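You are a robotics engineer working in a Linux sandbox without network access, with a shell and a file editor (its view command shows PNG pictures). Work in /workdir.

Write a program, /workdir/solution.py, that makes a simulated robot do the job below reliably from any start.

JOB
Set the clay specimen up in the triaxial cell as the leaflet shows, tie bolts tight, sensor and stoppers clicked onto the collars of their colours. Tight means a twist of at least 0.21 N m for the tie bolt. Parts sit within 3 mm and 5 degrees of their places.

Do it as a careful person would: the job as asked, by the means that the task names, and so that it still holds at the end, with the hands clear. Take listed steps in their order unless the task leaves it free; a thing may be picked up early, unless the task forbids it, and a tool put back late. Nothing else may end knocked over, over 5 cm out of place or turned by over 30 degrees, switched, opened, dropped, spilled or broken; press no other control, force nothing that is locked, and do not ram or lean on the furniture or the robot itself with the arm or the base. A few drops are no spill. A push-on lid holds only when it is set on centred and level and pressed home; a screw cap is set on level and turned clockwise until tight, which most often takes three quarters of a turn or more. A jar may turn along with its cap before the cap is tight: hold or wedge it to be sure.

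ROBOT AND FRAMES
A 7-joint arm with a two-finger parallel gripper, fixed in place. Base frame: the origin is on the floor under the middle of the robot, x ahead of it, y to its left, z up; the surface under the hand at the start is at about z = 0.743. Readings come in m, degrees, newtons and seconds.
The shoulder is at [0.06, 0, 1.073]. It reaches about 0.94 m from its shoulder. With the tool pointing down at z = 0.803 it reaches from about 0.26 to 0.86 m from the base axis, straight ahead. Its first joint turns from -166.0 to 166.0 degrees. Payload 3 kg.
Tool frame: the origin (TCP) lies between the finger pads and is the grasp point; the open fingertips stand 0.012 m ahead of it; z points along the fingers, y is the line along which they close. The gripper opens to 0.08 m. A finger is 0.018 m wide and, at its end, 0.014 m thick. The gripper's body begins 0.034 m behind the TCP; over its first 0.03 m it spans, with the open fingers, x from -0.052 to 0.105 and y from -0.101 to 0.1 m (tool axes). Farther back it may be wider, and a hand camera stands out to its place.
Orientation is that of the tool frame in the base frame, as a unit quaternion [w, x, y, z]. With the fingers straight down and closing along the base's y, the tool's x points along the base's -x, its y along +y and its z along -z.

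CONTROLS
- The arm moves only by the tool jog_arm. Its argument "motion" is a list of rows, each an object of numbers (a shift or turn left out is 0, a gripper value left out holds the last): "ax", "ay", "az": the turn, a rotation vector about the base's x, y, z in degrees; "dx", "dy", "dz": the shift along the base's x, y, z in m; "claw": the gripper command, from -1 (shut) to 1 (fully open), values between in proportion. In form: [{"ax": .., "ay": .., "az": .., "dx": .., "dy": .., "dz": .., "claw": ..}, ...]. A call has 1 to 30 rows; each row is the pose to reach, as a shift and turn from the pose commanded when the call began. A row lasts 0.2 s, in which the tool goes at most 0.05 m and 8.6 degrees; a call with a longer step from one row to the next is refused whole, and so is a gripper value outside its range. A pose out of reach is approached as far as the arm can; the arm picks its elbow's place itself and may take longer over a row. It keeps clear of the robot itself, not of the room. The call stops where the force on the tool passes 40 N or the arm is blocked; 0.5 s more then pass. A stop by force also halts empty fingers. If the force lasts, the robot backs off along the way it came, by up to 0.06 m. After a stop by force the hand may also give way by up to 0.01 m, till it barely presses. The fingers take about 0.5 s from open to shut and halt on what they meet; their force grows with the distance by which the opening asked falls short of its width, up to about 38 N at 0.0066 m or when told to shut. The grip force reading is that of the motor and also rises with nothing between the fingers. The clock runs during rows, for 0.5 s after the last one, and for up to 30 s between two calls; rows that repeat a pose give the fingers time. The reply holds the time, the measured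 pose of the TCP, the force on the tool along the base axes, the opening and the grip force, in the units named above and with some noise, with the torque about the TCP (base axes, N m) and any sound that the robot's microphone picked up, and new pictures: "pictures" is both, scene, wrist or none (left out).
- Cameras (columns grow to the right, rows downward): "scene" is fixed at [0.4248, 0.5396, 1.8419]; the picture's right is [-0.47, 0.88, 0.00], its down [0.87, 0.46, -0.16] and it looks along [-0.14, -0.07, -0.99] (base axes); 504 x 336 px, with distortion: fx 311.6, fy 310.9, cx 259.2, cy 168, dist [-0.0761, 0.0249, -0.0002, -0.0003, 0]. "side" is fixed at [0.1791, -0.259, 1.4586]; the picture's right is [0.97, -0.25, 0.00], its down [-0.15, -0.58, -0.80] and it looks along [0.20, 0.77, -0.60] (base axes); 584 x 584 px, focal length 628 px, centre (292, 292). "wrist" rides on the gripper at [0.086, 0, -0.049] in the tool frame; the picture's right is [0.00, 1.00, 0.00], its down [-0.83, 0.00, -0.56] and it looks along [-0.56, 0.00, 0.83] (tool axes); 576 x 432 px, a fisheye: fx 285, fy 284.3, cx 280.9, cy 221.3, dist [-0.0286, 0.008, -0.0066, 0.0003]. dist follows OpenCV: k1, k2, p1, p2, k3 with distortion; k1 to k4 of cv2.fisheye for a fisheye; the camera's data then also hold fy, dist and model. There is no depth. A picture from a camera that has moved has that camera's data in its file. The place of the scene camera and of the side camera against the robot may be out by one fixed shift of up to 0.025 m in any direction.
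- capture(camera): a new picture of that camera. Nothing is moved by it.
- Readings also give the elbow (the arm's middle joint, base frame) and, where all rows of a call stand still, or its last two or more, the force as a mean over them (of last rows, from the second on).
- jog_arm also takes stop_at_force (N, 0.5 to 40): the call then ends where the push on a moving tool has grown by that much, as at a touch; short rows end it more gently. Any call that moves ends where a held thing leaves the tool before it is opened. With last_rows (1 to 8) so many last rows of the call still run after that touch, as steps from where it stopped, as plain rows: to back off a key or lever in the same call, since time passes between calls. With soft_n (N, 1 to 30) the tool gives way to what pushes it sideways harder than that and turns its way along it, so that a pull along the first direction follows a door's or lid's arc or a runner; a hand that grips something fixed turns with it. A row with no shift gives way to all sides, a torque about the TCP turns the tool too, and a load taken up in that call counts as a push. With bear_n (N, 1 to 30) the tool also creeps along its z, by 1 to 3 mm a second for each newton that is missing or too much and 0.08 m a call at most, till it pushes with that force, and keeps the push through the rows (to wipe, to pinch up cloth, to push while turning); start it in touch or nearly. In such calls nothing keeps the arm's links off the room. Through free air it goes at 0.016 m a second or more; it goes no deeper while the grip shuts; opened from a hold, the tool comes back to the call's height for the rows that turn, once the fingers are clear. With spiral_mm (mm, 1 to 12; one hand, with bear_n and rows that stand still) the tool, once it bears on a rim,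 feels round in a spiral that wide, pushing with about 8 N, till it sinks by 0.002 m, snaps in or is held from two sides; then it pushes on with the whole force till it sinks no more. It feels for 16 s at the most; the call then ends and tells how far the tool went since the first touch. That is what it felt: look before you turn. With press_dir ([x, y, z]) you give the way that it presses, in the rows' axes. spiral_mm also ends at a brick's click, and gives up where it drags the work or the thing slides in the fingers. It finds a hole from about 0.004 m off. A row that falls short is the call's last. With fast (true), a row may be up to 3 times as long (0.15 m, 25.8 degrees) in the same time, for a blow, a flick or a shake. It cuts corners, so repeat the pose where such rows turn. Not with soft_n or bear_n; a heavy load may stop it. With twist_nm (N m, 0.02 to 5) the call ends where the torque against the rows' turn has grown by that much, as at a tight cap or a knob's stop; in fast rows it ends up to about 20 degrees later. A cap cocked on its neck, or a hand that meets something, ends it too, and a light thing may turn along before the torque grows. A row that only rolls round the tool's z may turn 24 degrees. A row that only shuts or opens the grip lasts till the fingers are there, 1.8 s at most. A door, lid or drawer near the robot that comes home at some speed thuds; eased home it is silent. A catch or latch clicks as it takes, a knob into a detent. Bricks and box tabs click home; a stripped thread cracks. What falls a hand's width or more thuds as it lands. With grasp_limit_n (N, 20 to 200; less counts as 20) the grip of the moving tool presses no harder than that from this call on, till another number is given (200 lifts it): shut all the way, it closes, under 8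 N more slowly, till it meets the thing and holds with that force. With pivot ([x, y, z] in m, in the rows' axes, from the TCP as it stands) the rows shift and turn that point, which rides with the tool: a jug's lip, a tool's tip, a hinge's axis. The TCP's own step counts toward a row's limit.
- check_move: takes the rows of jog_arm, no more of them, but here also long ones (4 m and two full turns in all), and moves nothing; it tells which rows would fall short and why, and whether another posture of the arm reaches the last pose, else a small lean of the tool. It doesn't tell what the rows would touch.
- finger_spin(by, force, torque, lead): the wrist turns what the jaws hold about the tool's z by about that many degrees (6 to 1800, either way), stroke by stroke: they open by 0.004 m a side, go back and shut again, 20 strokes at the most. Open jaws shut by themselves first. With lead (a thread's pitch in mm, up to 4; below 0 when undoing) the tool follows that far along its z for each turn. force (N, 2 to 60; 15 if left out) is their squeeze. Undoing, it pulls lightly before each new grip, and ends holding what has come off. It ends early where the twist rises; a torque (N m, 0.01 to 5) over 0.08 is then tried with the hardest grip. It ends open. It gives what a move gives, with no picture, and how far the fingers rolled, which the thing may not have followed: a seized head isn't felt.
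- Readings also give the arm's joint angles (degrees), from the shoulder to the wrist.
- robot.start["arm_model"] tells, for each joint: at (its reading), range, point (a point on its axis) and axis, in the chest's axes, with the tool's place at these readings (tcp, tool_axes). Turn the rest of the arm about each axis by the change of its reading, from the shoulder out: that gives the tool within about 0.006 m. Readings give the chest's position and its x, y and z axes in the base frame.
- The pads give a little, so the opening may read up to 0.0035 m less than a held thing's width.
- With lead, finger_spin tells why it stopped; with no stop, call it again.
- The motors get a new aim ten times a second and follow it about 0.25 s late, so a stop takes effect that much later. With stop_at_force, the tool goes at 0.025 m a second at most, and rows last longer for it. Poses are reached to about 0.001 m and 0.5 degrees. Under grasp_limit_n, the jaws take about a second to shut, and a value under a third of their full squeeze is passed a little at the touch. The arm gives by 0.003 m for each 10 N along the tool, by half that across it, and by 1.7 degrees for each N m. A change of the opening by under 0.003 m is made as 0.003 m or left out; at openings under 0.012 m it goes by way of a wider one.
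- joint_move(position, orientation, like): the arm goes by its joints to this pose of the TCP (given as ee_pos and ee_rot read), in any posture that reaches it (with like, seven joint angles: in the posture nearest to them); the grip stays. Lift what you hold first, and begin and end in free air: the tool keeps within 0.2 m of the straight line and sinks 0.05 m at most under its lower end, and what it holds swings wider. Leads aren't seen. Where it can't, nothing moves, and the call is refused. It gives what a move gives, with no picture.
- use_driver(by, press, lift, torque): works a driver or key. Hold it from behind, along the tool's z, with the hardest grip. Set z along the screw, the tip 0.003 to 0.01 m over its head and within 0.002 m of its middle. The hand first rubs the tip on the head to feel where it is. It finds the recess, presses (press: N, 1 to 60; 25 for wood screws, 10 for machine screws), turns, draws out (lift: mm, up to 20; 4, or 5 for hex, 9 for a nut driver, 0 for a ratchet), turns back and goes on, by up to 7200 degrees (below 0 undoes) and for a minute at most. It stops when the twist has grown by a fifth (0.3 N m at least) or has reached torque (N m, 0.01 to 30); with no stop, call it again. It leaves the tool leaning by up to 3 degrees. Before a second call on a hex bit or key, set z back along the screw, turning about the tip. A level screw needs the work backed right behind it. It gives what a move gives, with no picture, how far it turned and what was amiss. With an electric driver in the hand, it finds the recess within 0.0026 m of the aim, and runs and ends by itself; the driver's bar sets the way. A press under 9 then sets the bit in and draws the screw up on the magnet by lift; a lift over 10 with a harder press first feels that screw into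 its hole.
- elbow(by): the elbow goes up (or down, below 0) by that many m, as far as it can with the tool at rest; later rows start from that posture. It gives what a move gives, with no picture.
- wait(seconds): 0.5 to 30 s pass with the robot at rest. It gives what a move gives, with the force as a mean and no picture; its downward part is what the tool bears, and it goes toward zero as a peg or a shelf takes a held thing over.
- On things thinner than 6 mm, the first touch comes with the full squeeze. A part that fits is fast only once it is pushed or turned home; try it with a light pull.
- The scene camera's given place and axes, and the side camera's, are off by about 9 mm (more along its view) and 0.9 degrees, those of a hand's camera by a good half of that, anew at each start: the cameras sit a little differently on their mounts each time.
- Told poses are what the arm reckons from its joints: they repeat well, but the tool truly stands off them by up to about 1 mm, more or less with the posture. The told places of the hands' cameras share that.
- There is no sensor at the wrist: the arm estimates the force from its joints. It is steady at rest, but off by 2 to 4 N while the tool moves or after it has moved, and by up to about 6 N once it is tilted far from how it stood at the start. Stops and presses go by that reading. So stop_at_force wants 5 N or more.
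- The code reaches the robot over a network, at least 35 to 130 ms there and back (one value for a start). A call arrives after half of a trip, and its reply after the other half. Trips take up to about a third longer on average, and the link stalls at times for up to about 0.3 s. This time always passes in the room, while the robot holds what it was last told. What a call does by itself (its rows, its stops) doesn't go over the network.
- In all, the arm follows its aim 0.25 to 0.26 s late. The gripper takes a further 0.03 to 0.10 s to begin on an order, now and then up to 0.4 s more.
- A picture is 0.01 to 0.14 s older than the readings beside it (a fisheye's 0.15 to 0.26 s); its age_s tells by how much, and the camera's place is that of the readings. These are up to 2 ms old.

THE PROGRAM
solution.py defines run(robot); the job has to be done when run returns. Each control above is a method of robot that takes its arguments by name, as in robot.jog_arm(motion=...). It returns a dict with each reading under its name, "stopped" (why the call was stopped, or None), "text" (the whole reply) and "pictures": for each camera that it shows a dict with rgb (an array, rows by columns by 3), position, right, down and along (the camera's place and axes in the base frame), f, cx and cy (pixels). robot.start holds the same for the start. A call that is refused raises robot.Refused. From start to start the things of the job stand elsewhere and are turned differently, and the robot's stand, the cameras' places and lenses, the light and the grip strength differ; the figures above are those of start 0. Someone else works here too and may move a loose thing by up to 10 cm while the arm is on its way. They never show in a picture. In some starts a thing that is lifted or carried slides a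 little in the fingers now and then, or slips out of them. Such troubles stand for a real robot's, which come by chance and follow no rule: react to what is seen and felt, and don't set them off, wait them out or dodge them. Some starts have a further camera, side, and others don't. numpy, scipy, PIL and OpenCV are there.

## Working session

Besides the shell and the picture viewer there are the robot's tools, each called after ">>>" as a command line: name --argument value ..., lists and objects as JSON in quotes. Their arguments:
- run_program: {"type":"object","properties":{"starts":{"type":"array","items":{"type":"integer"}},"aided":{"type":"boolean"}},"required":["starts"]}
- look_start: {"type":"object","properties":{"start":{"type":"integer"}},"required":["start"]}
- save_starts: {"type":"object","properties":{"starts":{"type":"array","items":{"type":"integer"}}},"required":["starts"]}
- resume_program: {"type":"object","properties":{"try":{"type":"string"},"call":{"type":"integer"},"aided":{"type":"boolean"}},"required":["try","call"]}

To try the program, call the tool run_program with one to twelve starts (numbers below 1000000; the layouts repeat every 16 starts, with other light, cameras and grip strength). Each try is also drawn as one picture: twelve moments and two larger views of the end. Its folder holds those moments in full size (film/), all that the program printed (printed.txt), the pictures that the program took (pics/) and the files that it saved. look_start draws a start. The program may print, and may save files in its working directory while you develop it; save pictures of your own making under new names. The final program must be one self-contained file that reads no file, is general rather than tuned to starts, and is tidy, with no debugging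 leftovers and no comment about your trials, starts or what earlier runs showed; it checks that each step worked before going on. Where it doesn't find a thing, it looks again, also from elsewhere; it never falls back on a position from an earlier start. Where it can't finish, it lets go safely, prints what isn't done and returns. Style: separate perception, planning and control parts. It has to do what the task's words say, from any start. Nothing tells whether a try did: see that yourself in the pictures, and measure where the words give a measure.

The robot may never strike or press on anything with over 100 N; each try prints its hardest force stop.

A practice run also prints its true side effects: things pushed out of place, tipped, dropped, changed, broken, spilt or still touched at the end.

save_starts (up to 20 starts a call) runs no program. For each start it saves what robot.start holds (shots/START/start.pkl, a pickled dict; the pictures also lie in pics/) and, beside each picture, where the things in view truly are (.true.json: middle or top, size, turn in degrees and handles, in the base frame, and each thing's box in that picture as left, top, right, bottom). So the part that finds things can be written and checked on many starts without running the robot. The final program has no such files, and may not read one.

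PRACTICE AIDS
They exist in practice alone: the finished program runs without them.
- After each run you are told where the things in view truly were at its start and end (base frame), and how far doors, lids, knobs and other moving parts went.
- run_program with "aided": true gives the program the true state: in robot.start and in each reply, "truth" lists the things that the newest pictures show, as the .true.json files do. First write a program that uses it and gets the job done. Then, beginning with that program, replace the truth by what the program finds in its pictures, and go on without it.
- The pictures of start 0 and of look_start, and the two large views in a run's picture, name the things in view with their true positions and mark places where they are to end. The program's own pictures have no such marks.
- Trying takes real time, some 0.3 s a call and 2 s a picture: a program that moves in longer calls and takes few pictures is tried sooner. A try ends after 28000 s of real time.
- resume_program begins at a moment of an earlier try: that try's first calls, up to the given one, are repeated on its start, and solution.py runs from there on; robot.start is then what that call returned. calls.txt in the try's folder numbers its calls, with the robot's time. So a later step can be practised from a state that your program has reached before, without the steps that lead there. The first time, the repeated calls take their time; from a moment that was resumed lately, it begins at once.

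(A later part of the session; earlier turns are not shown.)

```bash
cd /workdir && cat src/a_* src/c_* src/f_*
```

```text
"""Sets a clay specimen up in a triaxial cell, in the order that the leaflet shows.

Sections: geometry, the parts' shapes, perception, planning, control, the job.
Lengths are in metres and angles in degrees; a pose is a 4 x 4 matrix in the base frame.
"""
import collections
import contextlib
import copy
import functools
import heapq
import itertools
from dataclasses import dataclass, field

import cv2
import numpy as np
from scipy import ndimage
from scipy.spatial.transform import Rotation

MM = 0.001
UP = np.array([0.0, 0.0, 1.0])


class Failure(Exception):
    """A step could not be done."""


# ======================================================================================
# Geometry
# ======================================================================================

def pose(position=(0, 0, 0), rotation=np.eye(3)):
    T = np.eye(4)
    T[:3, :3] = rotation
    T[:3, 3] = position
    return T


def turn(x=0.0, y=0.0, z=0.0):
    """The rotation matrix of a rotation vector."""
    return cv2.Rodrigues(np.radians([float(x), float(y), float(z)]))[0]


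def turn_vector(R):
    return Rotation.from_matrix(R).as_rotvec(degrees=True)


def inverse(T):
    return pose(-T[:3, :3].T @ T[:3, 3], T[:3, :3].T)


def apply(T, points):
    return np.asarray(points, float) @ T[:3, :3].T + T[:3, 3]


def shifted(T, shift):
    return pose(T[:3, 3] + shift, T[:3, :3])


def raised(T, by):
    return shifted(T, by * UP)


def turned_about(T, point, R):
    return pose(point - R @ point, R) @ T


def at_height(T, z):
    return raised(T, z - T[2, 3])


def unit(v):
    return v / (np.linalg.norm(v, axis=-1, keepdims=True) + 1e-12)


def heading(v):
    return float(np.degrees(np.arctan2(v[1], v[0])))


def direction(angle):
    return turn(z=angle)[:, 0]


def wrap(angle, period=360.0):
    return (angle + period / 2) % period - period / 2


def angle_between(a, b):
    return float(np.degrees(np.arctan2(np.linalg.norm(np.cross(a, b)), np.dot(a, b))))


def aligning(a, b):
    """The smallest rotation that takes direction a to direction b."""
    return turn(*(unit(np.cross(a, b)) * angle_between(a, b)))


def tilt(T):
    return angle_between(T[:3, 2], UP)


def is_lying(T):
    return 45 < tilt(T) < 135


def distance(A, B):
    return float(np.linalg.norm(A[:3, 3] - B[:3, 3]))


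def flat_distance(A, B):
    return float(np.linalg.norm(A[:2, 3] - B[:2, 3]))


def between(A, B, share):
    w = turn_vector(B[:3, :3] @ A[:3, :3].T)
    return pose(A[:3, 3] + share * (B[:3, 3] - A[:3, 3]), turn(*(share * w)) @ A[:3, :3])


def hand_rotation(yaw, pitch=0.0):
    """Fingers down and the camera looking toward yaw; pitch swings the fingers that way."""
    return turn(z=yaw) @ turn(y=180.0 - pitch)


# The cell base's frame: origin on the bench under the pedestal, y away from the collars.
LUG_ANGLES = (90, 210, 330)
LUGS = [62 * direction(angle)[:2] for angle in LUG_ANGLES]
COLLARS = [(-50, -101.9), (0, -101.9), (50, -101.9)]

BASE = Shape(
    Block((-79, -124, 0), (79, 81.7, 11)),
    Drum(44.2, 30.3, 33.3, edges="bt"),
    Drum(19, 33.3, 44, edges="t"),
    Block((-69.3, -117.4, 11), (69.3, -86.2, 29), colour="brass"),
    *[Drum(13, 29, 30.3, at, edges="t") for at in COLLARS],
    *[Drum(4.2, 30.3, 46, at, edges="") for at in COLLARS],
    fused=[Drum(54.8, 11, 30, bore=45, colour="blue", edges="ts")]
    + [Drum(12.3, 11, 30, at, edges="ts") for at in LUGS])
DISC = Shape(Drum(18.8, 0.2, 6))
SPECIMEN = Shape(Drum(18.9, 0.2, 75.8, colour="clay"))
PLATEN = Shape(Drum(18.7, 0.2, 15.8, colour="brass"))
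WALL = Shape(Drum(50, 0, 130, bore=44.8, edges="btsi"), clear=True)
HEAD = Shape(
    Drum(16.8, 15.5, 41.8, bore=8.3, edges="ts"),
    fused=[Drum(54.8, 4, 15.2, bore=20, colour="blue")]
    + [Drum(12.3, 4, 15.2, at, bore=6, colour="blue") for at in LUGS])
BOLT = Shape(
    Drum(3.8, 1, 21, edges="bts", weight=8),
    Drum(3.7, 21, 152.6, edges="s"),
    Drum(8.5, 152.6, 160.4, edges="b"),
    Drum(13.8, 160.4, 175, colour="black", edges="bs"),
    Drum(13.3, 175, 175.9, edges="t"))
PISTON = Shape(Drum(6, 0, 75.5, edges="bs"), Drum(11.9, 75.5, 89, bore=4.8, edges="btsi"))
BALL = Shape(Sphere(7.9))


def plug(length, colour):
    """A stopper or the sensor: a steel socket, mouth down, under a coloured cap."""
    return Shape(Drum(9.9, 0.2, 15.7, edges="bs"), Drum(10.9, 15.7, length - 2, colour=colour, edges="bs"),
                 Drum(9.1, length - 2, length - 0.2, edges="t"))


# The holder's frame: origin on the bench under its board, y toward the bolts.
HOLDER_DISCS = [(-85.5, -28.5, 22), (-10.5, -28.5, 22)]
HOLDER_BOLTS = [(-60.5, 34.5, 10), (-0.5, 34.5, 10), (59.5, 34.5, 10)]
HOLDER_BALL = (60, -28.5, 24.5)
HOLDER = Shape(
    Block((-135, -60, 0), (135, 60, 10)),
    Block((-121, 14, 10), (83.5, 54, 45.3)),
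    Drum(5.7, 44, 45.5, (-106, 34), edges="t"),
    Drum(8.5, 10, 27, HOLDER_BALL[:2], edges="s"),
    *[Drum(10, 10, 21.5, place[:2], edges="") for place in HOLDER_DISCS])

# The leaflet's frame: origin on the bench under the middle of its lower edge, y toward its back.
LEAFLET = Shape(Easel((-210, 0, 5), (210, 193, 264), back=149))


def fingers(gap):
    """The two fingers in the tool frame."""
    half = gap / MM / 2
    steps = [((-9, 0, -7), (9, 15, 12)), ((-10, 6, -18), (10, 23, -7)), ((-10.5, 7, -34), (10.5, 27, -18))]
    return [Block((x0, y, z0), (x1, y + y1 - y0, z1))
            for (x0, y0, z0), (x1, y1, z1) in steps for y in (half + y0, -half - y1)]


PALM = [Block((-22, -102, -60), (22, 102, -34)), Block((-30, -104, -108), (30, 104, -60))]
WRIST = [
    Block((-52, -30, -110), (-22, 30, -45.5)),
    Block((22, -22, -110), (97, 22, -43)),
    Block((97, -22, -105), (116, 22, -58)),
    Block((-28, -100, -155), (28, 100, -108)),
    Drum(48, -290, -100)]
OPEN_PADS = Shape(Lines(*[np.array(path) * (1, side, 1) + (0, 0.3, 0) for side in (1, -1) for path in (
    [(8.8, 41, 10.2), (8.8, 49.2, 10.2), (8.8, 49.5, -4.85)],
    [(8.8, 41, -4.85), (8.8, 48.5, -4.85), (-8.8, 48.5, -4.85), (-8.8, 41, -4.85)])]))


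@dataclass(eq=False)
class Thing:
    """Something on the bench. Its pose is None while it is not known."""

    name: str
    shape: Shape
    pose: np.ndarray = field(default=None, init=False)
    last_seen: np.ndarray = field(default=None, init=False)  # its pose before it was lost
    carrier: object = field(default=None, init=False)  # the thing that it sits in, if not the bench
    sure = 0.4  # the least match score at which it counts as seen


@dataclass(eq=False)
class Part(Thing):
    """A part of the cell, and how it is handled. Sizes in millimetres, along its own axis."""

    length: float
    width: float  # between the fingers
    hold: float  # where the fingers take it
    seat: tuple  # its place in the cell base's frame
    rise: float = 12  # how far over its seat it is free
    stiff: float = 0  # the last stretch of its way, which takes a firm push
    depth: float = 3  # how far ahead of the TCP the held point lies
    rim: float = 0  # how far from the axis it is held
    squeeze: float = 200  # N
    turns: tuple = tuple(range(0, 360, 15))  # the turns about the axis at which it fits
    reversible: bool = False
    rolls: bool = False  # it may lie on its side
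    sure: float = 0.4
    seated: bool = field(default=False, init=False)


THREAD = 7.4 * MM  # how far a tie bolt is screwed in from its seat
THREAD_PITCH = 1.25  # mm


def cell_parts():
    """The parts by their kind, in the leaflet's order."""
    def disc(name, height):
        return Part(name, DISC, 6.3, 38, 3.2, (0, 0, height), depth=9.6, reversible=True)

    def push_fit(name, length, colour, hold):
        return Part(name, plug(length, colour), length, 22, hold, None, rise=22, stiff=9, rolls=True, sure=0.35)

    return {
        "stack": [
            disc("lower porous disc", 44),
            Part("clay specimen", SPECIMEN, 76, 38, 60, (0, 0, 50.3), squeeze=20, reversible=True, rolls=True),
            disc("upper porous disc", 126.3),
            Part("top platen", PLATEN, 16, 38, 9, (0, 0, 132.6), depth=6, reversible=True)],
        "wall": [Part("cell wall", WALL, 130, 5, 118, (0, 0, 30), rise=132, rim=47.4, reversible=True, rolls=True,
                      sure=0.2)],
        "head": [Part("cell head", HEAD, 42, 34, 31, (0, 0, 156), turns=(0, 120, 240))],
        "bolts": [Part(f"tie bolt {number}", BOLT, 176, 28, 168.5, (*lug, 26), rise=154, depth=6, rolls=True, sure=0.3)
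                  for number, lug in enumerate(LUGS, 1)],
        "piston": [Part("loading piston", PISTON, 89, 24, 82, (0, 0, 148.6), rise=57, stiff=45, rolls=True, sure=0.35)],
        "ball": [Part("steel ball", BALL, 16, 16, 8, (0, 0, 236), depth=8, sure=0.25)],
        "plugs": [push_fit("blue stopper", 38, "blue", 27), push_fit("pressure sensor", 52, "black", 34),
                  push_fit("red stopper", 38, "red", 27)],
    }


ROUGH_BENCH = 0.743  # as the task gives it
REACH = 0.98
SPREAD = 0.7  # how far from the base the parts are looked for
LIKELY = 0.65  # the share of a sure match score that will do where a thing is expected
SEAT_SLACK = 2.3 * MM, 3.5
LOW_LIFT = 15 * MM


def rests(part, lying):
    """The poses in which a part can rest over a place."""
    if lying:
        body = next((solid for solid in part.shape.solids if solid.colour), part.shape.solids[-1])
        foot = part.shape.solids[0]
        lean = np.degrees(np.arctan2(body.radius - foot.radius, body.bottom)) if body.bottom > 0.05 else 0.0
        return [pose(body.radius * UP, turn(z=yaw) @ turn(y=90 - lean)) @ pose(-(body.bottom + body.top) / 2 * UP)
                for yaw in range(0, 180 if part.reversible else 360, 20 if part.length < 60 else 5)]
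    return [pose(rotation=turn(z=yaw)) for yaw in (range(0, 120, 8) if part.shape is HEAD else [0])]


def held_point(part, T, by_ends=False):
    return apply(T, (part.length / 2 if by_ends else part.hold) * MM * UP)


def is_by_ends(grip):
    """Whether the fingers close along the part's axis. A grip is its pose in the tool's frame."""
    return abs(grip[1, 2]) > 0.7


def span(part, grip):
    """The gap of the fingers when they hold the part."""
    return (part.length if is_by_ends(grip) else part.width) * MM


def squared_up(part, grip):
    """The grip after the flat pads have centred the part between them."""
    axis, point = grip[:3, 2], held_point(part, grip, is_by_ends(grip))
    grip = turned_about(grip, point, aligning(axis, axis * ((0, 1, 0) if is_by_ends(grip) else (1, 0, 1))))
    return shifted(grip, (0, np.sign(point[1]) * part.rim * MM - point[1], 0))


def find_grip(part, grip, views):
    """How a part sits in the fingers, from views in the tool's frame: as before, unless it plainly swung or slid."""
    pads, spacing = pose(part.depth * MM * UP), MM + part.shape.radius / 100
    no_slide, slides = np.zeros((1, 3)), MM * grid(steps_about_zero(9, 1), [0], 6 + steps_about_zero(9, 1))
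    swing_shows = part.shape is not BALL and not is_by_ends(grip)
    swings = steps_about_zero(40 * swing_shows, np.degrees(MM / part.shape.radius))

    def evidence(T, shifts, seen_in):
        found, shown = map(sum, zip(*(edge_support(part.shape, T, shifts, view, (), spacing) for view in seen_in)))
        return found - 0.7 * part.sure * shown

    def fitted(T, sinking):
        T = fit(part.shape, T, views, (3, 0.3, sinking, 2 if part.rim else 0.5, 2, 2), (4, 3, 2, 1.5, 1, 1), axes=pads)
        return float(evidence(T, no_slide, views)[0]), T

    merit, grip = fitted(grip, 0.06)
    for shifts, seen_in, sinking in ((no_slide, views, 0.06), (slides, views[-1:], 3)):
        swung = [turned_about(grip, pads[:3, 3], turn(y=angle)) for angle in swings]
        table = np.array([evidence(T, shifts, seen_in) for T in swung])
        row, column = np.unravel_index(table.argmax(), table.shape)
        other_merit, other = fitted(shifted(swung[row], shifts[column]), sinking)
        note("grip", part.name, None, merit, other_merit, ((other[:3, 3] - grip[:3, 3]) / MM).round(1), angle_between(other[:3, 2], grip[:3, 2]))
        if other_merit > merit + 0.2 * abs(other_merit):
            merit, grip = other_merit, other
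    return grip


class Scene:
    """What the pictures tell about the things on the bench."""

    def __init__(self, tool, wrist_picture):
        self.kinds = cell_parts()
        self.parts = [part for kind in self.kinds.values() for part in kind]
        self.base, self.holder = Thing("cell base", BASE), Thing("parts holder", HOLDER)
        self.leaflet = Thing("leaflet", LEAFLET)
        self.things = [self.base, self.leaflet, self.holder] + self.parts
        self.held = self.grip = None  # the part in the fingers, and its pose in the tool's frame
        self.glances = []  # the latest views of the held part in the tool's frame, each after the tool's pose
        self.bench = ROUGH_BENCH
        self.spots = []  # where parts have stood, so that the bench surely goes on there
        self.told_mounts = [inverse(tool) @ View(wrist_picture).told]
        self.correction = np.eye(4)

    # ---- what is known

    @property
    def lost(self):
        """The things whose place is not known, the plainest first."""
        lost = [thing for thing in self.things if thing.pose is None and thing is not self.held]
        return sorted(lost, key=lambda thing: (thing in self.parts, thing.shape is not HEAD, -thing.sure))

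    @property
    def floor(self):
        """The height under which the hand must not go: it stays over whatever is lost."""
        return self.bench + max([thing.shape.points[:, 2].max() for thing in self.lost], default=0.0)

    @property
    def told_mount(self):
        mounts = np.array(self.told_mounts)
        return pose(mounts[:, :3, 3].mean(0), Rotation.from_matrix(mounts[:, :3, :3]).mean().as_matrix())

    @property
    def mount(self):
        return self.told_mount @ self.correction

    def known(self, without=None):
        return [(thing.shape, thing.pose) for thing in self.things if thing.pose is not None and thing is not without]

    def seats(self, part):
        return [self.base.pose @ pose(MM * np.array(part.seat), turn(z=angle)) for angle in part.turns]

    @contextlib.contextmanager
    def supposing(self, poses):
        """Lets things stand elsewhere while a plan is weighed."""
        real = {thing: thing.pose for thing in poses}
        try:
            for thing in poses:
                thing.pose = poses[thing]
            yield
        finally:
            for thing in poses:
                thing.pose = real[thing]

    def at_turn_of(self, part):
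        """Supposes that all the parts before this one sit on their seats."""
        return self.supposing({other: self.seats(other)[0] for other in self.parts[:self.parts.index(part)]})

    def lift(self, part):
        """How far a part has to go straight up to come free."""
        if part.carrier is self.base:
            return part.rise * MM
        return 0.048 if part.carrier is self.holder and part.shape is BOLT else LOW_LIFT

    def gaps(self, points):
        return np.min([shape.gap_to(apply(inverse(T), points)) for shape, T in self.known()], axis=0)

    def move(self, thing, T):
        """Gives a thing a new pose, and takes along what it carries."""
        old = thing.last_seen if thing.pose is None else thing.pose
        for part in self.parts:
            if part.carrier is thing:
                part.pose = T @ inverse(old) @ part.pose
        thing.pose = T

    def lose(self, thing):
        thing.last_seen, thing.pose, thing.carrier = thing.pose, None, None
        if thing in self.parts:
            thing.seated = False

    def take(self, part, tool):
        self.held, self.grip, self.glances = part, squared_up(part, inverse(tool) @ part.pose), []
        self.lose(part)

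    def release(self, T, carrier=None):
        self.held.pose, self.held.carrier = T, carrier
        self.held = self.grip = None

    def view(self, picture, tool, gap):
        view = View(picture)
        self.told_mounts.append(inverse(tool) @ view.told)
        view.pose = view.told @ self.correction
        view.tool = view.told @ inverse(self.told_mount)
        view.cover = [(Shape(*fingers(gap), *PALM), view.tool)]
        return view

    # ---- searching

    def calibrate(self, views):
        """Finds the base, the bench's height and how the camera sits; tells whether they fit."""
        base = self.base.pose
        if base is None:
            _, base = max((find_base(view, self.bench) for view in views[:2]), key=lambda result: result[0])
        correction, base = calibrate(views, base, self.correction, self.told_mount, self.base.pose is None)
        note("cal", "cell base", base, match_score(BASE, base, views))
        if match_score(BASE, base, views) < self.base.sure or abs(base[2, 3] - ROUGH_BENCH) > 0.03:
            return False
        for thing in self.things:
            if thing.pose is not None:
                thing.pose = raised(thing.pose, base[2, 3] - self.bench)
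        self.correction, self.base.pose, self.bench = correction, base, base[2, 3]
        return True

    def places(self, centre, radius):
        """Free places round a centre, on the bench or on the boards that lie on it."""
        places = np.r_[centre[:2], self.bench] + square_of_shifts(radius, 4 * MM)
        local = apply(inverse(self.base.pose), places)
        places = places[(np.linalg.norm(places[:, :2] - centre[:2], axis=1) < radius)
                        & (np.linalg.norm(places[:, :2], axis=1) < REACH) & (np.abs(local[:, 1]) < 0.36)]
        places[self.gaps(places + 6 * MM * UP) < 0, 2] += 10.5 * MM
        return places[self.gaps(places + 6 * MM * UP) > 3 * MM]

    def search(self, thing, views, radius):
        """Looks for a lost thing within the radius of where it was last seen."""
        if thing in self.parts:
            score, T = self.likeliest(thing, views, self.places(thing.last_seen[:3, 3], radius))
        else:
            score, T = find_moved(thing.shape, thing.last_seen, views)
        note("search", thing.name, T, score)
        if score > thing.sure:
            self.move(thing, T)
            self.spots.append(T[:2, 3])

    def likeliest(self, part, views, places):
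        """The best match for a part that stands or lies at one of the places, as (score, pose)."""
        found = [(0.0, None)]
        mostly_lies = part in self.kinds["plugs"]
        for lying in (mostly_lies, not mostly_lies)[:1 + part.rolls]:
            if found[0][0] < 1.25 * part.sure:
                found += candidates(part.shape, rests(part, lying), places, views, self.known())
                found.sort(key=lambda result: -result[0])
        note("likeliest", part.name, found[0][1], found[0][0], *found[1:2][0] if found[1:] else ())
        return found[0]

    def find_furnishings(self, views):
        """Finds the leaflet, and the holder with the parts in it."""
        if self.leaflet.pose is None:
            score, T = find_leaflet(views, self.base.pose)
            self.leaflet.pose = T if score > self.leaflet.sure else None
        if self.holder.pose is None and self.holder.last_seen is None:
            places = self.places(self.base.pose[:3, 3], SPREAD)
            score, T = find_holder(places[places[:, 2] < self.bench + MM], views, self.known())
            if score > self.holder.sure:
                self.holder.pose = T
                self.read_holder(views)

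    def read_holder(self, views):
        parts = [part for part in self.parts if part.shape in (DISC, BOLT, BALL)]
        for part, place in zip(parts, HOLDER_DISCS + HOLDER_BOLTS + [HOLDER_BALL]):
            part.pose, part.carrier = self.holder.pose @ pose(MM * np.array(place)), self.holder
        for part in parts:
            if part.shape is not BALL and not self.confirm(part, best_views(views, part.pose[:3, 3], 4) or views):
                self.lose(part)

    def guess(self, views):
        """Notes for each lost part where on the whole bench a closer look is most worth while."""
        parts = self.lost
        for part in parts:
            score, T = self.likeliest(part, views, self.places(self.base.pose[:3, 3], SPREAD))
            part.pose = T if score > LIKELY * part.sure else None
        for part in parts:
            self.lose(part)

    def read_collars(self, views):
        """Gives each stopper and the sensor the collar of its colour as its seat."""
        ring = np.array([9.5 * direction(angle) for angle in range(0, 360, 30)])

        def likeness(part, collar):
            points = apply(self.base.pose, MM * (ring + (*collar, 30.3)))
            return sum(sample(view.colours[part.shape.solids[1].colour], view.project(points)).mean()
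                       for view in best_views(views, points[0], 4))

        plugs = self.kinds["plugs"]
        for part, collar in zip(plugs, max(itertools.permutations(COLLARS),
                                           key=lambda order: sum(map(likeness, plugs, order)))):
            part.seat = (*collar, 31.5)

    # ---- close looks

    def missing(self, view):
        """The things that the view would show plainly at their places, but does not."""
        gone = []
        for thing in self.things:
            if thing.pose is None or thing.carrier is self.base or thing.shape is BALL:
                continue
            others = self.known(thing)
            near = view.pixel_size(thing.pose[:3, 3]) < 1.6 * MM
            if near and share_shown(thing.shape, thing.pose, view, others) > 0.6:
                score, _ = best_match(thing.shape, [thing.pose], square_of_shifts(3 * MM, 0.75 * MM), [view], others)
                note("watch", thing.name, None, score)
                if score < 0.4 * thing.sure:
                    gone.append(thing)
        return gone

    def confirm(self, part, views, reach=6 * MM):
        """Measures a part anew near where it is taken to be, and tells whether it is there."""
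        others = self.known(part)
        _, T = best_match(part.shape, [part.pose], square_of_shifts(reach, MM), views, others)
        slack = LEANING if part.shape is BOLT and part.carrier else (20, 20, 0.1, FIXED, FIXED, 10)
        T = fit(part.shape, T, views, slack, hidden_by=others)
        score = match_score(part.shape, T, views[-1:] if reach < 3 * MM else views, others)
        note("confirm", part.name, T, score)
        if score > LIKELY * part.sure:
            part.pose = T
        return score > LIKELY * part.sure

    def follow_base(self, views, least_shift=0.0):
        """Measures the base anew, in case it has been nudged."""
        others = self.known(self.base)
        T = fit(BASE, self.base.pose, views, reaches=(5, 3, 2, 1.5, 1, 1), hidden_by=others)
        note("base", "cell base", T, match_score(BASE, T, views, others), self.base.pose)
        if match_score(BASE, T, views, others) > self.base.sure and distance(T, self.base.pose) > least_shift:
            self.move(self.base, T)

    def check_seat(self, part, views):
        """Measures a part that was left on its seat, and notes whether it sits there."""
        others, point = self.known(part), held_point(part, part.pose)
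        side = np.arange(-4, 5) * 1.5 * MM
        _, T = best_match(part.shape, [part.pose], grid(side, side, side[3:]), views, others)
        T = fit(part.shape, T, views, ANY_WAY, hidden_by=others, axes=pose(point))
        off = np.linalg.norm(held_point(part, T) - point), np.linalg.norm(turn_vector(T[:3, :3] @ part.pose[:3, :3].T))
        note("seat", part.name, T, match_score(part.shape, T, views, others), ((held_point(part, T) - point) / MM).round(1), off[1])
        part.seated = bool(np.less(off, SEAT_SLACK).all())
        if match_score(part.shape, T, views, others) < LIKELY * part.sure:
            self.lose(part)
        elif not part.seated:
            part.pose = T

    def gauge_bolt(self, bolt, view):
        """How far a tie bolt has gone into its thread."""
        others, seat = self.known(bolt), self.seats(bolt)[0]
        _, T = best_match(BOLT, [seat], grid([0.0], [0.0], np.arange(-10, 6, 0.5) * MM), [view], others)
        T = fit(BOLT, T, [view], (0.1, 0.1, 5, FIXED, FIXED, FIXED), hidden_by=others)
        note("gauge", bolt.name, T, match_score(BOLT, T, [view], others), seat)
        bolt.pose = at_height(seat, T[2, 3])
        return seat[2, 3] - T[2, 3]

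    def measure_grip(self, view):
        """Measures how the held part sits in the fingers, by this view and the last ones from near by."""
        self.glances = [glance for glance in self.glances[-2:] if distance(glance[0], view.tool) < 0.06]
        self.glances.append((view.tool, view.carried_to(np.eye(4), self.known())))
        before = self.grip
        self.grip = find_grip(self.held, self.grip, [glance[1] for glance in self.glances])
        note("in hand", self.held.name, view.tool @ self.grip, match_score(self.held.shape, self.grip, [self.glances[-1][1]]), view.tool @ before)
        view.cover.append((self.held.shape, view.tool @ self.grip))
```

```bash
cd /workdir && cat src/g_* src/h_*
```

```text
# ======================================================================================
# Planning
# ======================================================================================

FREE = 25 * MM  # the clearance at which the hand counts as in free air
TIGHT = 14 * MM
AMPLE = 40 * MM
PLAY = 12 * MM  # how much wider than a part the fingers are on their way to and from it
MOST_LEAN = 60.0  # of the hand
JOINT_MARGIN = 6.0
MAST = (-0.17, 0.18)  # the pole on the robot's own stand
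LEAST_BEND = 30.0  # of the elbow: the arm is at full stretch just under this


class Kinematics:
    """The arm's joints, from the robot's own description. Postures come in rows of seven."""

    def __init__(self, start):
        model = start["arm_model"]
        chest = pose(start["chest position"], np.array(start["chest axes"]).T)
        self.zero = np.array(model["at"], float)
        self.low, self.high = np.array(model["range"], float).T
        self.low[3] = max(self.low[3], LEAST_BEND)
        self.middle = (self.low + self.high) / 2
        self.points = apply(chest, model["point"])
        self.axes = unit(np.array(model["axis"]) @ chest[:3, :3].T)
        self.crosses = np.cross(np.eye(3), self.axes[:, None])
        tool_axes = Rotation.from_matrix(np.array(model["tool_axes"]).T).as_matrix()
        self.tool = chest @ pose(model["tcp"], tool_axes)
        self.shoulder = self.points[0]

    def forward(self, postures):
        """The tool's rotation and place, and a point on each joint's axis with that axis."""
        R, p = np.tile(np.eye(3), (len(postures), 1, 1)), 0.0
        points, axes = np.empty((2, len(postures), 7, 3))
        for i, K in enumerate(self.crosses):
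            points[:, i], axes[:, i] = R @ self.points[i] + p, R @ self.axes[i]
            change = np.radians(postures[:, i] - self.zero[i])[:, None, None]
            R = R @ (np.eye(3) + np.sin(change) * K + (1 - np.cos(change)) * (K @ K))
            p = points[:, i] - R @ self.points[i]
        return R @ self.tool[:3, :3], R @ self.tool[:3, 3] + p, points, axes

    def tool_pose(self, joints):
        R, p, _, _ = self.forward(joints[None])
        return pose(p[0], R[0])

    def links(self, joints):
        """The middles and radii of balls that cover the wrist and the forearm."""
        _, _, (points,), (axes,) = self.forward(joints[None])
        shares = grid([0, 0.15, 0.3, 0.45, 0.6, 0.8, 1], [-1, 0, 1])
        sideways = 0.072 * shares[:, 1:] * (1 - shares[:, :1]) * axes[5]
        return points[5] + shares[:, :1] * (points[3] - points[5]) + sideways, 0.062 + 0.05 * shares[:, 0]

    def bearing(self, point):
        return heading(np.asarray(point)[:2] - self.shoulder[:2])

    def margin(self, postures):
        return np.minimum(postures - self.low, self.high - postures).min(-1)

    def mast_gap(self, postures):
        points = self.forward(postures)[2]
        elbow = np.stack([points[:, 2], points[:, 3], (points[:, 3] + points[:, 4]) / 2], axis=1)
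        return np.linalg.norm(elbow[..., :2] - MAST, axis=2).min(1)

    def solve(self, goal, seeds):
        """The postures near the seeds that reach the goal, clear of the joints' ends and the mast."""
        postures = np.array(seeds, float)
        for _ in range(25):
            R, p, points, axes = self.forward(postures)
            twist = 0.5 * np.cross(R, goal[:3, :3], axis=-2).sum(-1)
            error = np.c_[goal[:3, 3] - p, 0.3 * twist]
            there = np.linalg.norm(error, axis=1) < 3e-4
            if there.all():
                break
            J = np.concatenate([np.cross(axes, p[:, None] - points), 0.3 * axes], axis=2)
            step = np.degrees(J @ np.linalg.solve(J.swapaxes(1, 2) @ J + 1e-4 * np.eye(6), error[..., None]))[..., 0]
            step *= 25.0 / np.maximum(np.abs(step).max(1, keepdims=True), 25.0)
            postures = self.middle + wrap(postures + step - self.middle)
        return postures[there & (self.mast_gap(postures) > 0.17) & (self.margin(postures) > JOINT_MARGIN)]

    def follow(self, goal, joints):
        """The posture that the arm comes to on a short way from these joints, or None."""
        return next(iter(self.solve(goal, [joints])), None)

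    def strain(self, joints):
        return abs(joints[2]) / 40 + abs(joints[4]) / 120 + max(0.0, 25 - self.margin(joints)) / 10

    def postures(self, goal):
        """The postures that reach the goal, the easiest first."""
        bearing = self.bearing(apply(goal, (0, 0, -0.2)))
        roll = bearing - heading(goal[:3, 1]) + 90
        seeds = [(bearing - 0.6 * swing, 35, swing, 100, twist, 45, roll - twist)
                 for swing in (0, 35, -35) for twist in (0, 70, -70, 135, -135)]
        return sorted((joints for joints in self.solve(goal, seeds) if abs(joints[2]) < 75), key=self.strain)


@functools.cache
def finger_skin(gap):
    return Shape(*fingers(gap)).skin(5 * MM)


class Room:
    """The things to keep clear of, for one gap of the fingers and perhaps a load in them."""

    BODY = Shape(*PALM, *WRIST).skin(12 * MM)

    def __init__(self, arm, floor, things, gap, load=None):
        self.arm, self.floor = arm, floor
        self.things = [(shape, inverse(T), apply(T, shape.middle)) for shape, T in things]
        self.tips = finger_skin(round(gap, 3))
        self.load = self.tips if load is None else load

    def gap(self, points, radii=0.0):
        radii = np.broadcast_to(radii, len(points))
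        least = min(AMPLE, (points[:, 2] - radii).min() - self.floor)
        for shape, back, middle in self.things:
            near = np.linalg.norm(points - middle, axis=1) - radii < shape.radius + max(least, 0)
            if near.any():
                least = min(least, (shape.gap_to(apply(back, points[near])) - radii[near]).min())
        return float(least)

    def finger_clearance(self, tool):
        return self.gap(apply(tool, self.tips))

    def body_clearance(self, tool, joints=None):
        body = self.gap(apply(tool, self.BODY))
        return body if joints is None else min(body, self.gap(*self.arm.links(joints)))

    def clearances(self, tool, joints):
        return np.array([self.body_clearance(tool, joints), self.finger_clearance(tool),
                         self.gap(apply(tool, self.load))])


@dataclass
class Stance:
    """A pose of the tool with the posture for it."""

    tool: np.ndarray
    joints: np.ndarray
    cost: float = 0.0  # how awkward it is


@dataclass
class Grasp:
    """How the hand is held to take a part: across it, at one side of its rim, or by its ends."""

    yaw: float
    pitch: float = 0.0
    side: int = 0
    by_ends: bool = False


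class Planner:
    """Chooses grasps, viewpoints and the ways between them. It moves nothing."""

    def __init__(self, start, scene):
        self.arm, self.scene = Kinematics(start), scene
        self.variety = 0  # grows with each setback, so that a step is not tried the same way again
        self.dice = np.random.default_rng(0)

    def whim(self):
        return self.variety * self.dice.random()

    def room(self, gap, without=None, grip=None):
        """The room round the hand; with a grip, the part left out is the load."""
        load = None if grip is None else apply(grip, without.shape.points)
        return Room(self.arm, self.scene.floor, self.scene.known(without), gap, load)

    def inward(self, tool):
        return -direction(self.arm.bearing(tool[:3, 3]))

    # ---- ways

    def way_out(self, stance, room):
        """The stance in free air at the end of a straight way from this one, or None."""
        first = room.clearances(stance.tool, stance.joints)
        if first.min() >= FREE:
            return stance
        back, inward = -stance.tool[:3, 2], self.inward(stance.tool)
        ways = [UP, back, UP + 0.5 * inward, UP + 2 * inward] + [UP + 0.6 * direction(a) for a in range(0, 360, 45)]
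        for way in unit(np.array(ways)):
            joints = stance.joints
            for length in np.arange(0.01, 0.3, 0.01):
                tool = shifted(stance.tool, length * way)
                joints = self.arm.follow(tool, joints)
                if joints is None:
                    break
                gaps = room.clearances(tool, joints)
                if (gaps < np.minimum(first, 5 * MM) - 0.7 * MM).any():
                    break
                if gaps.min() >= FREE:
                    return Stance(tool, joints)
        return None

    def stopovers(self, stance):
        """The stance's posture, and postures over it: straight up, drawn in, or raised by the shoulder."""
        stops = [stance.joints]
        for height in self.scene.bench + np.arange(0.12, 0.55, 0.08):
            if height > stance.tool[2, 3]:
                tools = [shifted(at_height(stance.tool, height), pull * self.inward(stance.tool))
                         for pull in (0.0, 0.06, 0.12, 0.2)]
                stops += [joints for tool in tools for joints in self.arm.solve(tool, [stance.joints])][:2]
        return stops + [stance.joints - by * np.array([0, 1, 0, 0.2, 0, 0, 0]) for by in (12, 24, 36)]

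    def swing_clearance(self, start, end, room):
        """The least clearance on a swing; its first and last steps may be a little tighter."""
        postures = np.linspace(start, end, int(np.abs(end - start).max() / 2) + 3)
        off_mast = self.arm.mast_gap(postures)
        if off_mast.min() < min(off_mast[0], 0.17) - 0.03 or self.arm.margin(end) < 0:
            return 0.0
        least = AMPLE
        for step in sorted(range(len(postures)), key=lambda step: step % 8):
            gap = room.clearances(self.arm.tool_pose(postures[step]), postures[step]).min()
            least = min(least, gap / (0.7 if min(step, len(postures) - 1 - step) < 4 else 1))
            if least < TIGHT:
                break
        return least

    def route(self, start, end, room):
        """The postures to swing through between two stances in free air."""
        def length(way):
            tools = [self.arm.tool_pose(joints) for joints in way]
            return sum(distance(A, B) + angle_between(A[:3, 2], B[:3, 2]) / 100 for A, B in zip(tools, tools[1:]))

        @functools.cache
        def clearance(a, b):
            return self.swing_clearance(np.array(a), np.array(b), room)

        ways = sorted(([start.joints, up, down, end.joints]
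                       for up, down in itertools.product(self.stopovers(start), self.stopovers(end))), key=length)
        for wanted, way in itertools.product((FREE, TIGHT), ways):
            legs = [(a, b) for a, b in zip(way, way[1:]) if a is not b]
            if all(clearance(tuple(a), tuple(b)) >= wanted for a, b in legs[-1:] + legs[:-1]):
                return [joints for a, b in legs for joints in self.pieces(a, b)]
        raise Failure("there is no clear way for the hand")

    @staticmethod
    def pieces(start, end):
        return np.linspace(start, end, int(np.abs(end - start)[:6].max() / 40) + 2)[1:]

    # ---- viewpoints

    def viewpoint(self, point, yaw, pitch, away, room, hidden_by=()):
        """A stance in free air from which the camera sees the point, as near the wish as can be."""
        changes = itertools.product(range(-180, 180, 15), (0, 10, 20, 30, -10), (0, 0.04, 0.08, 0.15), (0, 12, 24))
        scales = np.array([30, 10, 0.05, 12])
        changes = sorted(changes, key=lambda change: (np.abs(change) / scales).sum() + self.whim())
        for more_yaw, more_pitch, farther, aside in changes[:900]:
            R = hand_rotation(yaw + more_yaw, pitch + more_pitch)
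            sight = R @ self.scene.mount[:3, :3] @ turn(x=aside)[:, 2]
            eye = point - (away + farther) * sight
            tool = pose(eye - R @ self.scene.mount[:3, 3], R)
            if room.clearances(tool, None).min() < FREE or is_hidden(point[None], eye, hidden_by)[0]:
                continue
            for joints in self.arm.postures(tool)[:1]:
                if self.arm.strain(joints) < 2.5 and room.body_clearance(tool, joints) >= FREE:
                    return Stance(tool, joints)
        return None

    # ---- grasps

    def cramp(self, tool, room, rise):
        """A cost for how tight the hand's place is, there and on its way up; infinite if it hits."""
        tools = [raised(tool, height) for height in np.linspace(0, rise, int(rise / 0.04) + 2)]
        tips = min(room.finger_clearance(T) for T in tools)
        body = min(room.body_clearance(T) for T in tools) if tips > 0.5 * MM else 0
        return np.inf if body < 1.5 * MM else 20 * MM / body + 1.5 * MM / tips

    def stance(self, tool, empty, loaded, rise):
        """A stance at the tool pose that the hand can reach and leave both empty and loaded."""
        for joints in self.arm.postures(tool)[:4]:
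            above = self.arm.follow(raised(tool, rise), joints)
            if (above is not None and empty.gap(*self.arm.links(joints)) > 8 * MM
                    and self.way_out(Stance(tool, joints), empty)
                    and self.way_out(Stance(raised(tool, rise), above), loaded)):
                return Stance(tool, joints)
        return None

    def best_stances(self, options, part, rise):
        """Of (cost, tool, part's pose), the stances that work, cheapest first, each with its number."""
        queue = [(option[0] + self.whim(), number, 0) for number, option in enumerate(options)]
        heapq.heapify(queue)
        others = self.scene.known(part)
        room = functools.partial(Room, self.arm, self.scene.floor)
        while queue:
            cost, number, stage = heapq.heappop(queue)
            _, tool, T = options[number]
            grip = inverse(tool) @ T
            if stage == 0:
                upright = angle_between(tool[:3, 2], -UP) < MOST_LEAN
                cost += self.cramp(tool, room(others, span(part, grip) + PLAY), rise) if upright else np.inf
            elif stage == 1:
                cost += min(map(self.arm.strain, self.arm.postures(tool)), default=np.inf)
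            else:
                empty = room(others + [(part.shape, T)], span(part, grip) + PLAY)
                loaded = room(others, span(part, grip), apply(grip, part.shape.points))
                stance = empty.clearances(tool, None).min() > 0.5 * MM and self.stance(tool, empty, loaded, rise)
                if stance:
                    yield Stance(tool, stance.joints, cost), number
                continue
            if np.isfinite(cost):
                heapq.heappush(queue, (cost, number, stage + 1))

    def grasp_pose(self, part, grasp):
        """The tool's pose for a grasp; the hand is set square to the axis of a lying part."""
        T = part.pose
        R = hand_rotation(grasp.yaw + is_lying(T) * wrap(heading(T[:3, 2]) - grasp.yaw, 90), grasp.pitch)
        point = held_point(part, T, grasp.by_ends)
        return self.off_bench(pose(point + MM * (grasp.side * part.rim * R[:, 1] - part.depth * R[:, 2]), R))

    def off_bench(self, tool):
        """The tool's pose, raised if need be till the fingertips clear the bench."""
        return raised(tool, max(0.0, self.scene.bench + 1.5 * MM - apply(tool, finger_skin(0))[:, 2].min()))

    def takings(self, part, grasps, lift):
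        """Stances for taking the part, the best first, each with its grasp."""
        bearing = self.arm.bearing(part.pose[:3, 3])
        options = [(abs(grasp.pitch - grasps[0].pitch) / 10 + abs(wrap(grasp.yaw - bearing)) / 360 + grasp.by_ends,
                    self.grasp_pose(part, grasp), part.pose) for grasp in grasps]
        return ((stance, grasps[number]) for stance, number in self.best_stances(options, part, lift))

    def settings(self, part, grip, places, rise):
        """Stances for setting the held part at the places, the best first, each with its place."""
        options = [(0.0, tool, tool @ grip) for tool in (self.off_bench(place @ inverse(grip)) for place in places)]
        return ((stance, places[number]) for stance, number in self.best_stances(options, part, rise))

    def seating(self, part, grip):
        return next(self.settings(part, grip, self.scene.seats(part), part.rise * MM), None)

    def taking_for_seat(self, part):
        """A stance and a grasp with which the part can also be set on its seat, or None."""
        tried = set()
        for stance, grasp in self.takings(part, raising_grasps(part), self.scene.lift(part)):
            likeness = grasp.pitch, grasp.side, grasp.yaw % (360 / len(part.turns))
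            if likeness not in tried and self.seating(part, inverse(stance.tool) @ part.pose):
                return stance, grasp
            tried.add(likeness)
        return None

    def taking(self, part):
        """A stance and a grasp that suit the part's seat, or else for putting it down elsewhere; or None."""
        return self.taking_for_seat(part) or self.taking_aside(part)

    def taking_aside(self, part):
        return next(self.takings(part, plain_grasps(part), self.scene.lift(part)), None)

    # ---- making room

    def will_be_hemmed_in(self, part):
        """Whether the growing cell will leave the hand no room at the part."""
        with self.scene.at_turn_of(part):
            return flat_distance(part.pose, self.scene.base.pose) < 0.2 and not self.taking(part)

    def hems_in(self, other, part):
        with self.scene.supposing({other: raised(other.pose, -1.0)}):
            return bool(self.taking(part))

    def next_pick(self, part):
        """What to take at a part's turn, as (part, stance, grasp): itself, or one that has to make room."""
        plan = self.taking(part)
        loose = [other for other in self.scene.parts if other.carrier is None and other is not part]
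        for other in sorted(loose, key=lambda other: distance(other.pose, part.pose)):
            if self.will_be_hemmed_in(other) if plan else self.hems_in(other, part):
                aside = self.taking_aside(other)
                if aside:
                    return other, *aside
        if plan is None:
            raise Failure(f"the hand has no room at the {part.name}")
        return part, *plan

    def free_spots(self, part):
        """Spots between those where parts have stood, the roomiest and handiest first."""
        scene = self.scene
        corners = np.array(scene.spots)
        spots = np.unique(np.round((corners[:, None] + 2 * corners).reshape(-1, 2) / 0.06), axis=0) * 0.02
        spots = np.c_[spots, np.full(len(spots), scene.bench)]
        off_cell = np.linalg.norm(spots - scene.base.pose[:3, 3], axis=1) - 0.12
        room = np.minimum(scene.gaps(spots + 8 * MM * UP), off_cell)
        costs = (0.4 / np.maximum(room - part.shape.radius / 2, MM)
                 + np.abs(np.linalg.norm((spots - self.arm.shoulder)[:, :2], axis=1) - 0.55) / 0.1
                 + np.linalg.norm(spots - part.last_seen[:3, 3], axis=1) / 0.3)
        chosen = []
        for spot in spots[np.argsort(costs + [self.whim() for _ in costs])]:
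            if all(np.linalg.norm(spot - other) > 0.05 for other in chosen):
                chosen.append(spot)
        return chosen[:8]

    def cost_of_place(self, part, place):
        """How awkward a part will be to take from there; infinite if it hems in one that comes before it."""
        scene = self.scene
        with scene.supposing({part: place}):
            with scene.at_turn_of(part):
                plan = self.taking_for_seat(part)
            sooner = [other for other in scene.parts[:scene.parts.index(part)]
                      if not other.seated and flat_distance(other.pose, place) < 0.45]
            return plan[0].cost if plan and (part.length < 60 or all(map(self.taking, sooner))) else np.inf

    def parking(self, part, grip):
        """A stance and a free place for the held part, or None."""
        lying = is_lying(part.last_seen)
        turned = rests(part, True) if lying else [pose(rotation=turn(z=yaw)) for yaw in range(0, 360, 30)]
        plans = []
        for spot in self.free_spots(part):
            settings = self.settings(part, grip, [shifted(rest, spot) for rest in turned], LOW_LIFT)
            plans += [(stance.cost + self.cost_of_place(part, place), stance, place)
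                      for stance, place in itertools.islice(settings, 12 if lying else 1)]
            if any(np.isfinite(plan[0]) for plan in plans):
                break
        return min(plans, key=lambda plan: plan[0])[1:] if plans else None


def plain_grasps(part):
    """The grasps from above, the upright ones first."""
    pitches, sides = (0, 10, -10, 20, -20, 30, -30, 40), (1, -1) if part.rim else (0,)
    if not is_lying(part.pose):
        return [Grasp(*choice) for choice in itertools.product(range(0, 360, 15), pitches, sides)]
    return [Grasp(heading(part.pose[:3, 2]) + angle, pitch, side, angle % 180 > 0)
            for angle, pitch, side in itertools.product(range(0, 360, 90 if part.length < 60 else 180), pitches, sides)]


def raising_grasps(part):
    """The grasps for standing the part up: a lying one is taken aslant, and the hand then leans the other way."""
    if not is_lying(part.pose):
        return plain_grasps(part)
    sides = (1, -1) if part.rim else (0,)
    return [Grasp(heading(part.pose[:3, 2]), pitch, side) for pitch in (-52, -48) for side in sides]


# ======================================================================================
# Control
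# ======================================================================================

WIDE_OPEN = 0.08
ROW_TIME = 0.2
MOST_ROWS = 30


class Arm:
    """The robot's controls, with its latest readings."""

    def __init__(self, robot):
        self.robot = robot
        self.reply = robot.start

    @property
    def tool(self):
        w, x, y, z = self.reply["ee_rot"]
        return pose(self.reply["ee_pos"], Rotation.from_quat([x, y, z, w]).as_matrix())

    @property
    def stance(self):
        return Stance(self.tool, np.array(self.reply["joint angles"], float))

    @property
    def gap(self):
        return self.reply["finger_gap"]

    @property
    def stopped(self):
        return self.reply["stopped"]

    @property
    def push(self):
        """How hard the tool presses down."""
        return self.reply["ft_force"][2]

    @property
    def give(self):
        """How far that push has bent the arm."""
        return max(self.push, 0.0) * 0.25 * MM

    @property
    def heard_click(self):
        return any(sound in (self.reply.get("heard") or "") for sound in ("snap", "click"))

    def holds(self, width):
        """Whether the shut fingers have halted on something about that wide."""
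        return max(width - 5 * MM, 1.2 * MM) < self.gap < width + 4 * MM

    def call(self, control, **arguments):
        try:
            self.reply = getattr(self.robot, control)(**arguments)
        except self.robot.Refused as refusal:
            raise Failure(f"{control} was refused: {refusal}") from refusal

    def line(self, goal, speed=0.12, **options):
        """Goes straight to a pose; tells whether it got there without a stop."""
        way = np.r_[goal[:3, 3] - self.tool[:3, 3], turn_vector(goal[:3, :3] @ self.tool[:3, :3].T)]
        count = 1 + int(max(np.linalg.norm(way[:3]) / (speed * ROW_TIME), np.linalg.norm(way[3:]) / 6))
        for done in range(0, count, MOST_ROWS):
            rows = [dict(zip(("dx", "dy", "dz", "ax", "ay", "az"), (way * (row + 1) / count).tolist()))
                    for row in range(min(MOST_ROWS, count - done))]
            self.call("jog_arm", motion=rows, **options)
            if self.stopped:
                return False
        return True

    def swing(self, tool, joints):
        x, y, z, w = Rotation.from_matrix(tool[:3, :3]).as_quat().tolist()
        self.call("joint_move", position=tool[:3, 3].tolist(), orientation=[w, x, y, z], like=joints.tolist())
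        return not self.stopped

    def set_gap(self, gap):
        self.call("jog_arm", motion=[{"claw": float(np.clip(2 * gap / WIDE_OPEN - 1, -1, 1))}] * 4)

    def shut(self, force):
        self.call("jog_arm", motion=[{"claw": -1.0}] * 4, grasp_limit_n=force)

    def screw(self, by, torque):
        """Turns what lies between the fingers clockwise; tells whether it came to the torque."""
        self.call("finger_spin", by=by, force=20, torque=torque, lead=THREAD_PITCH)
        return "torque asked" in (self.stopped or "")

    def picture(self, camera="wrist"):
        self.call("jog_arm", motion=[{"dz": 0.0}] * 2, pictures=camera)
        return self.reply["pictures"][camera]
```

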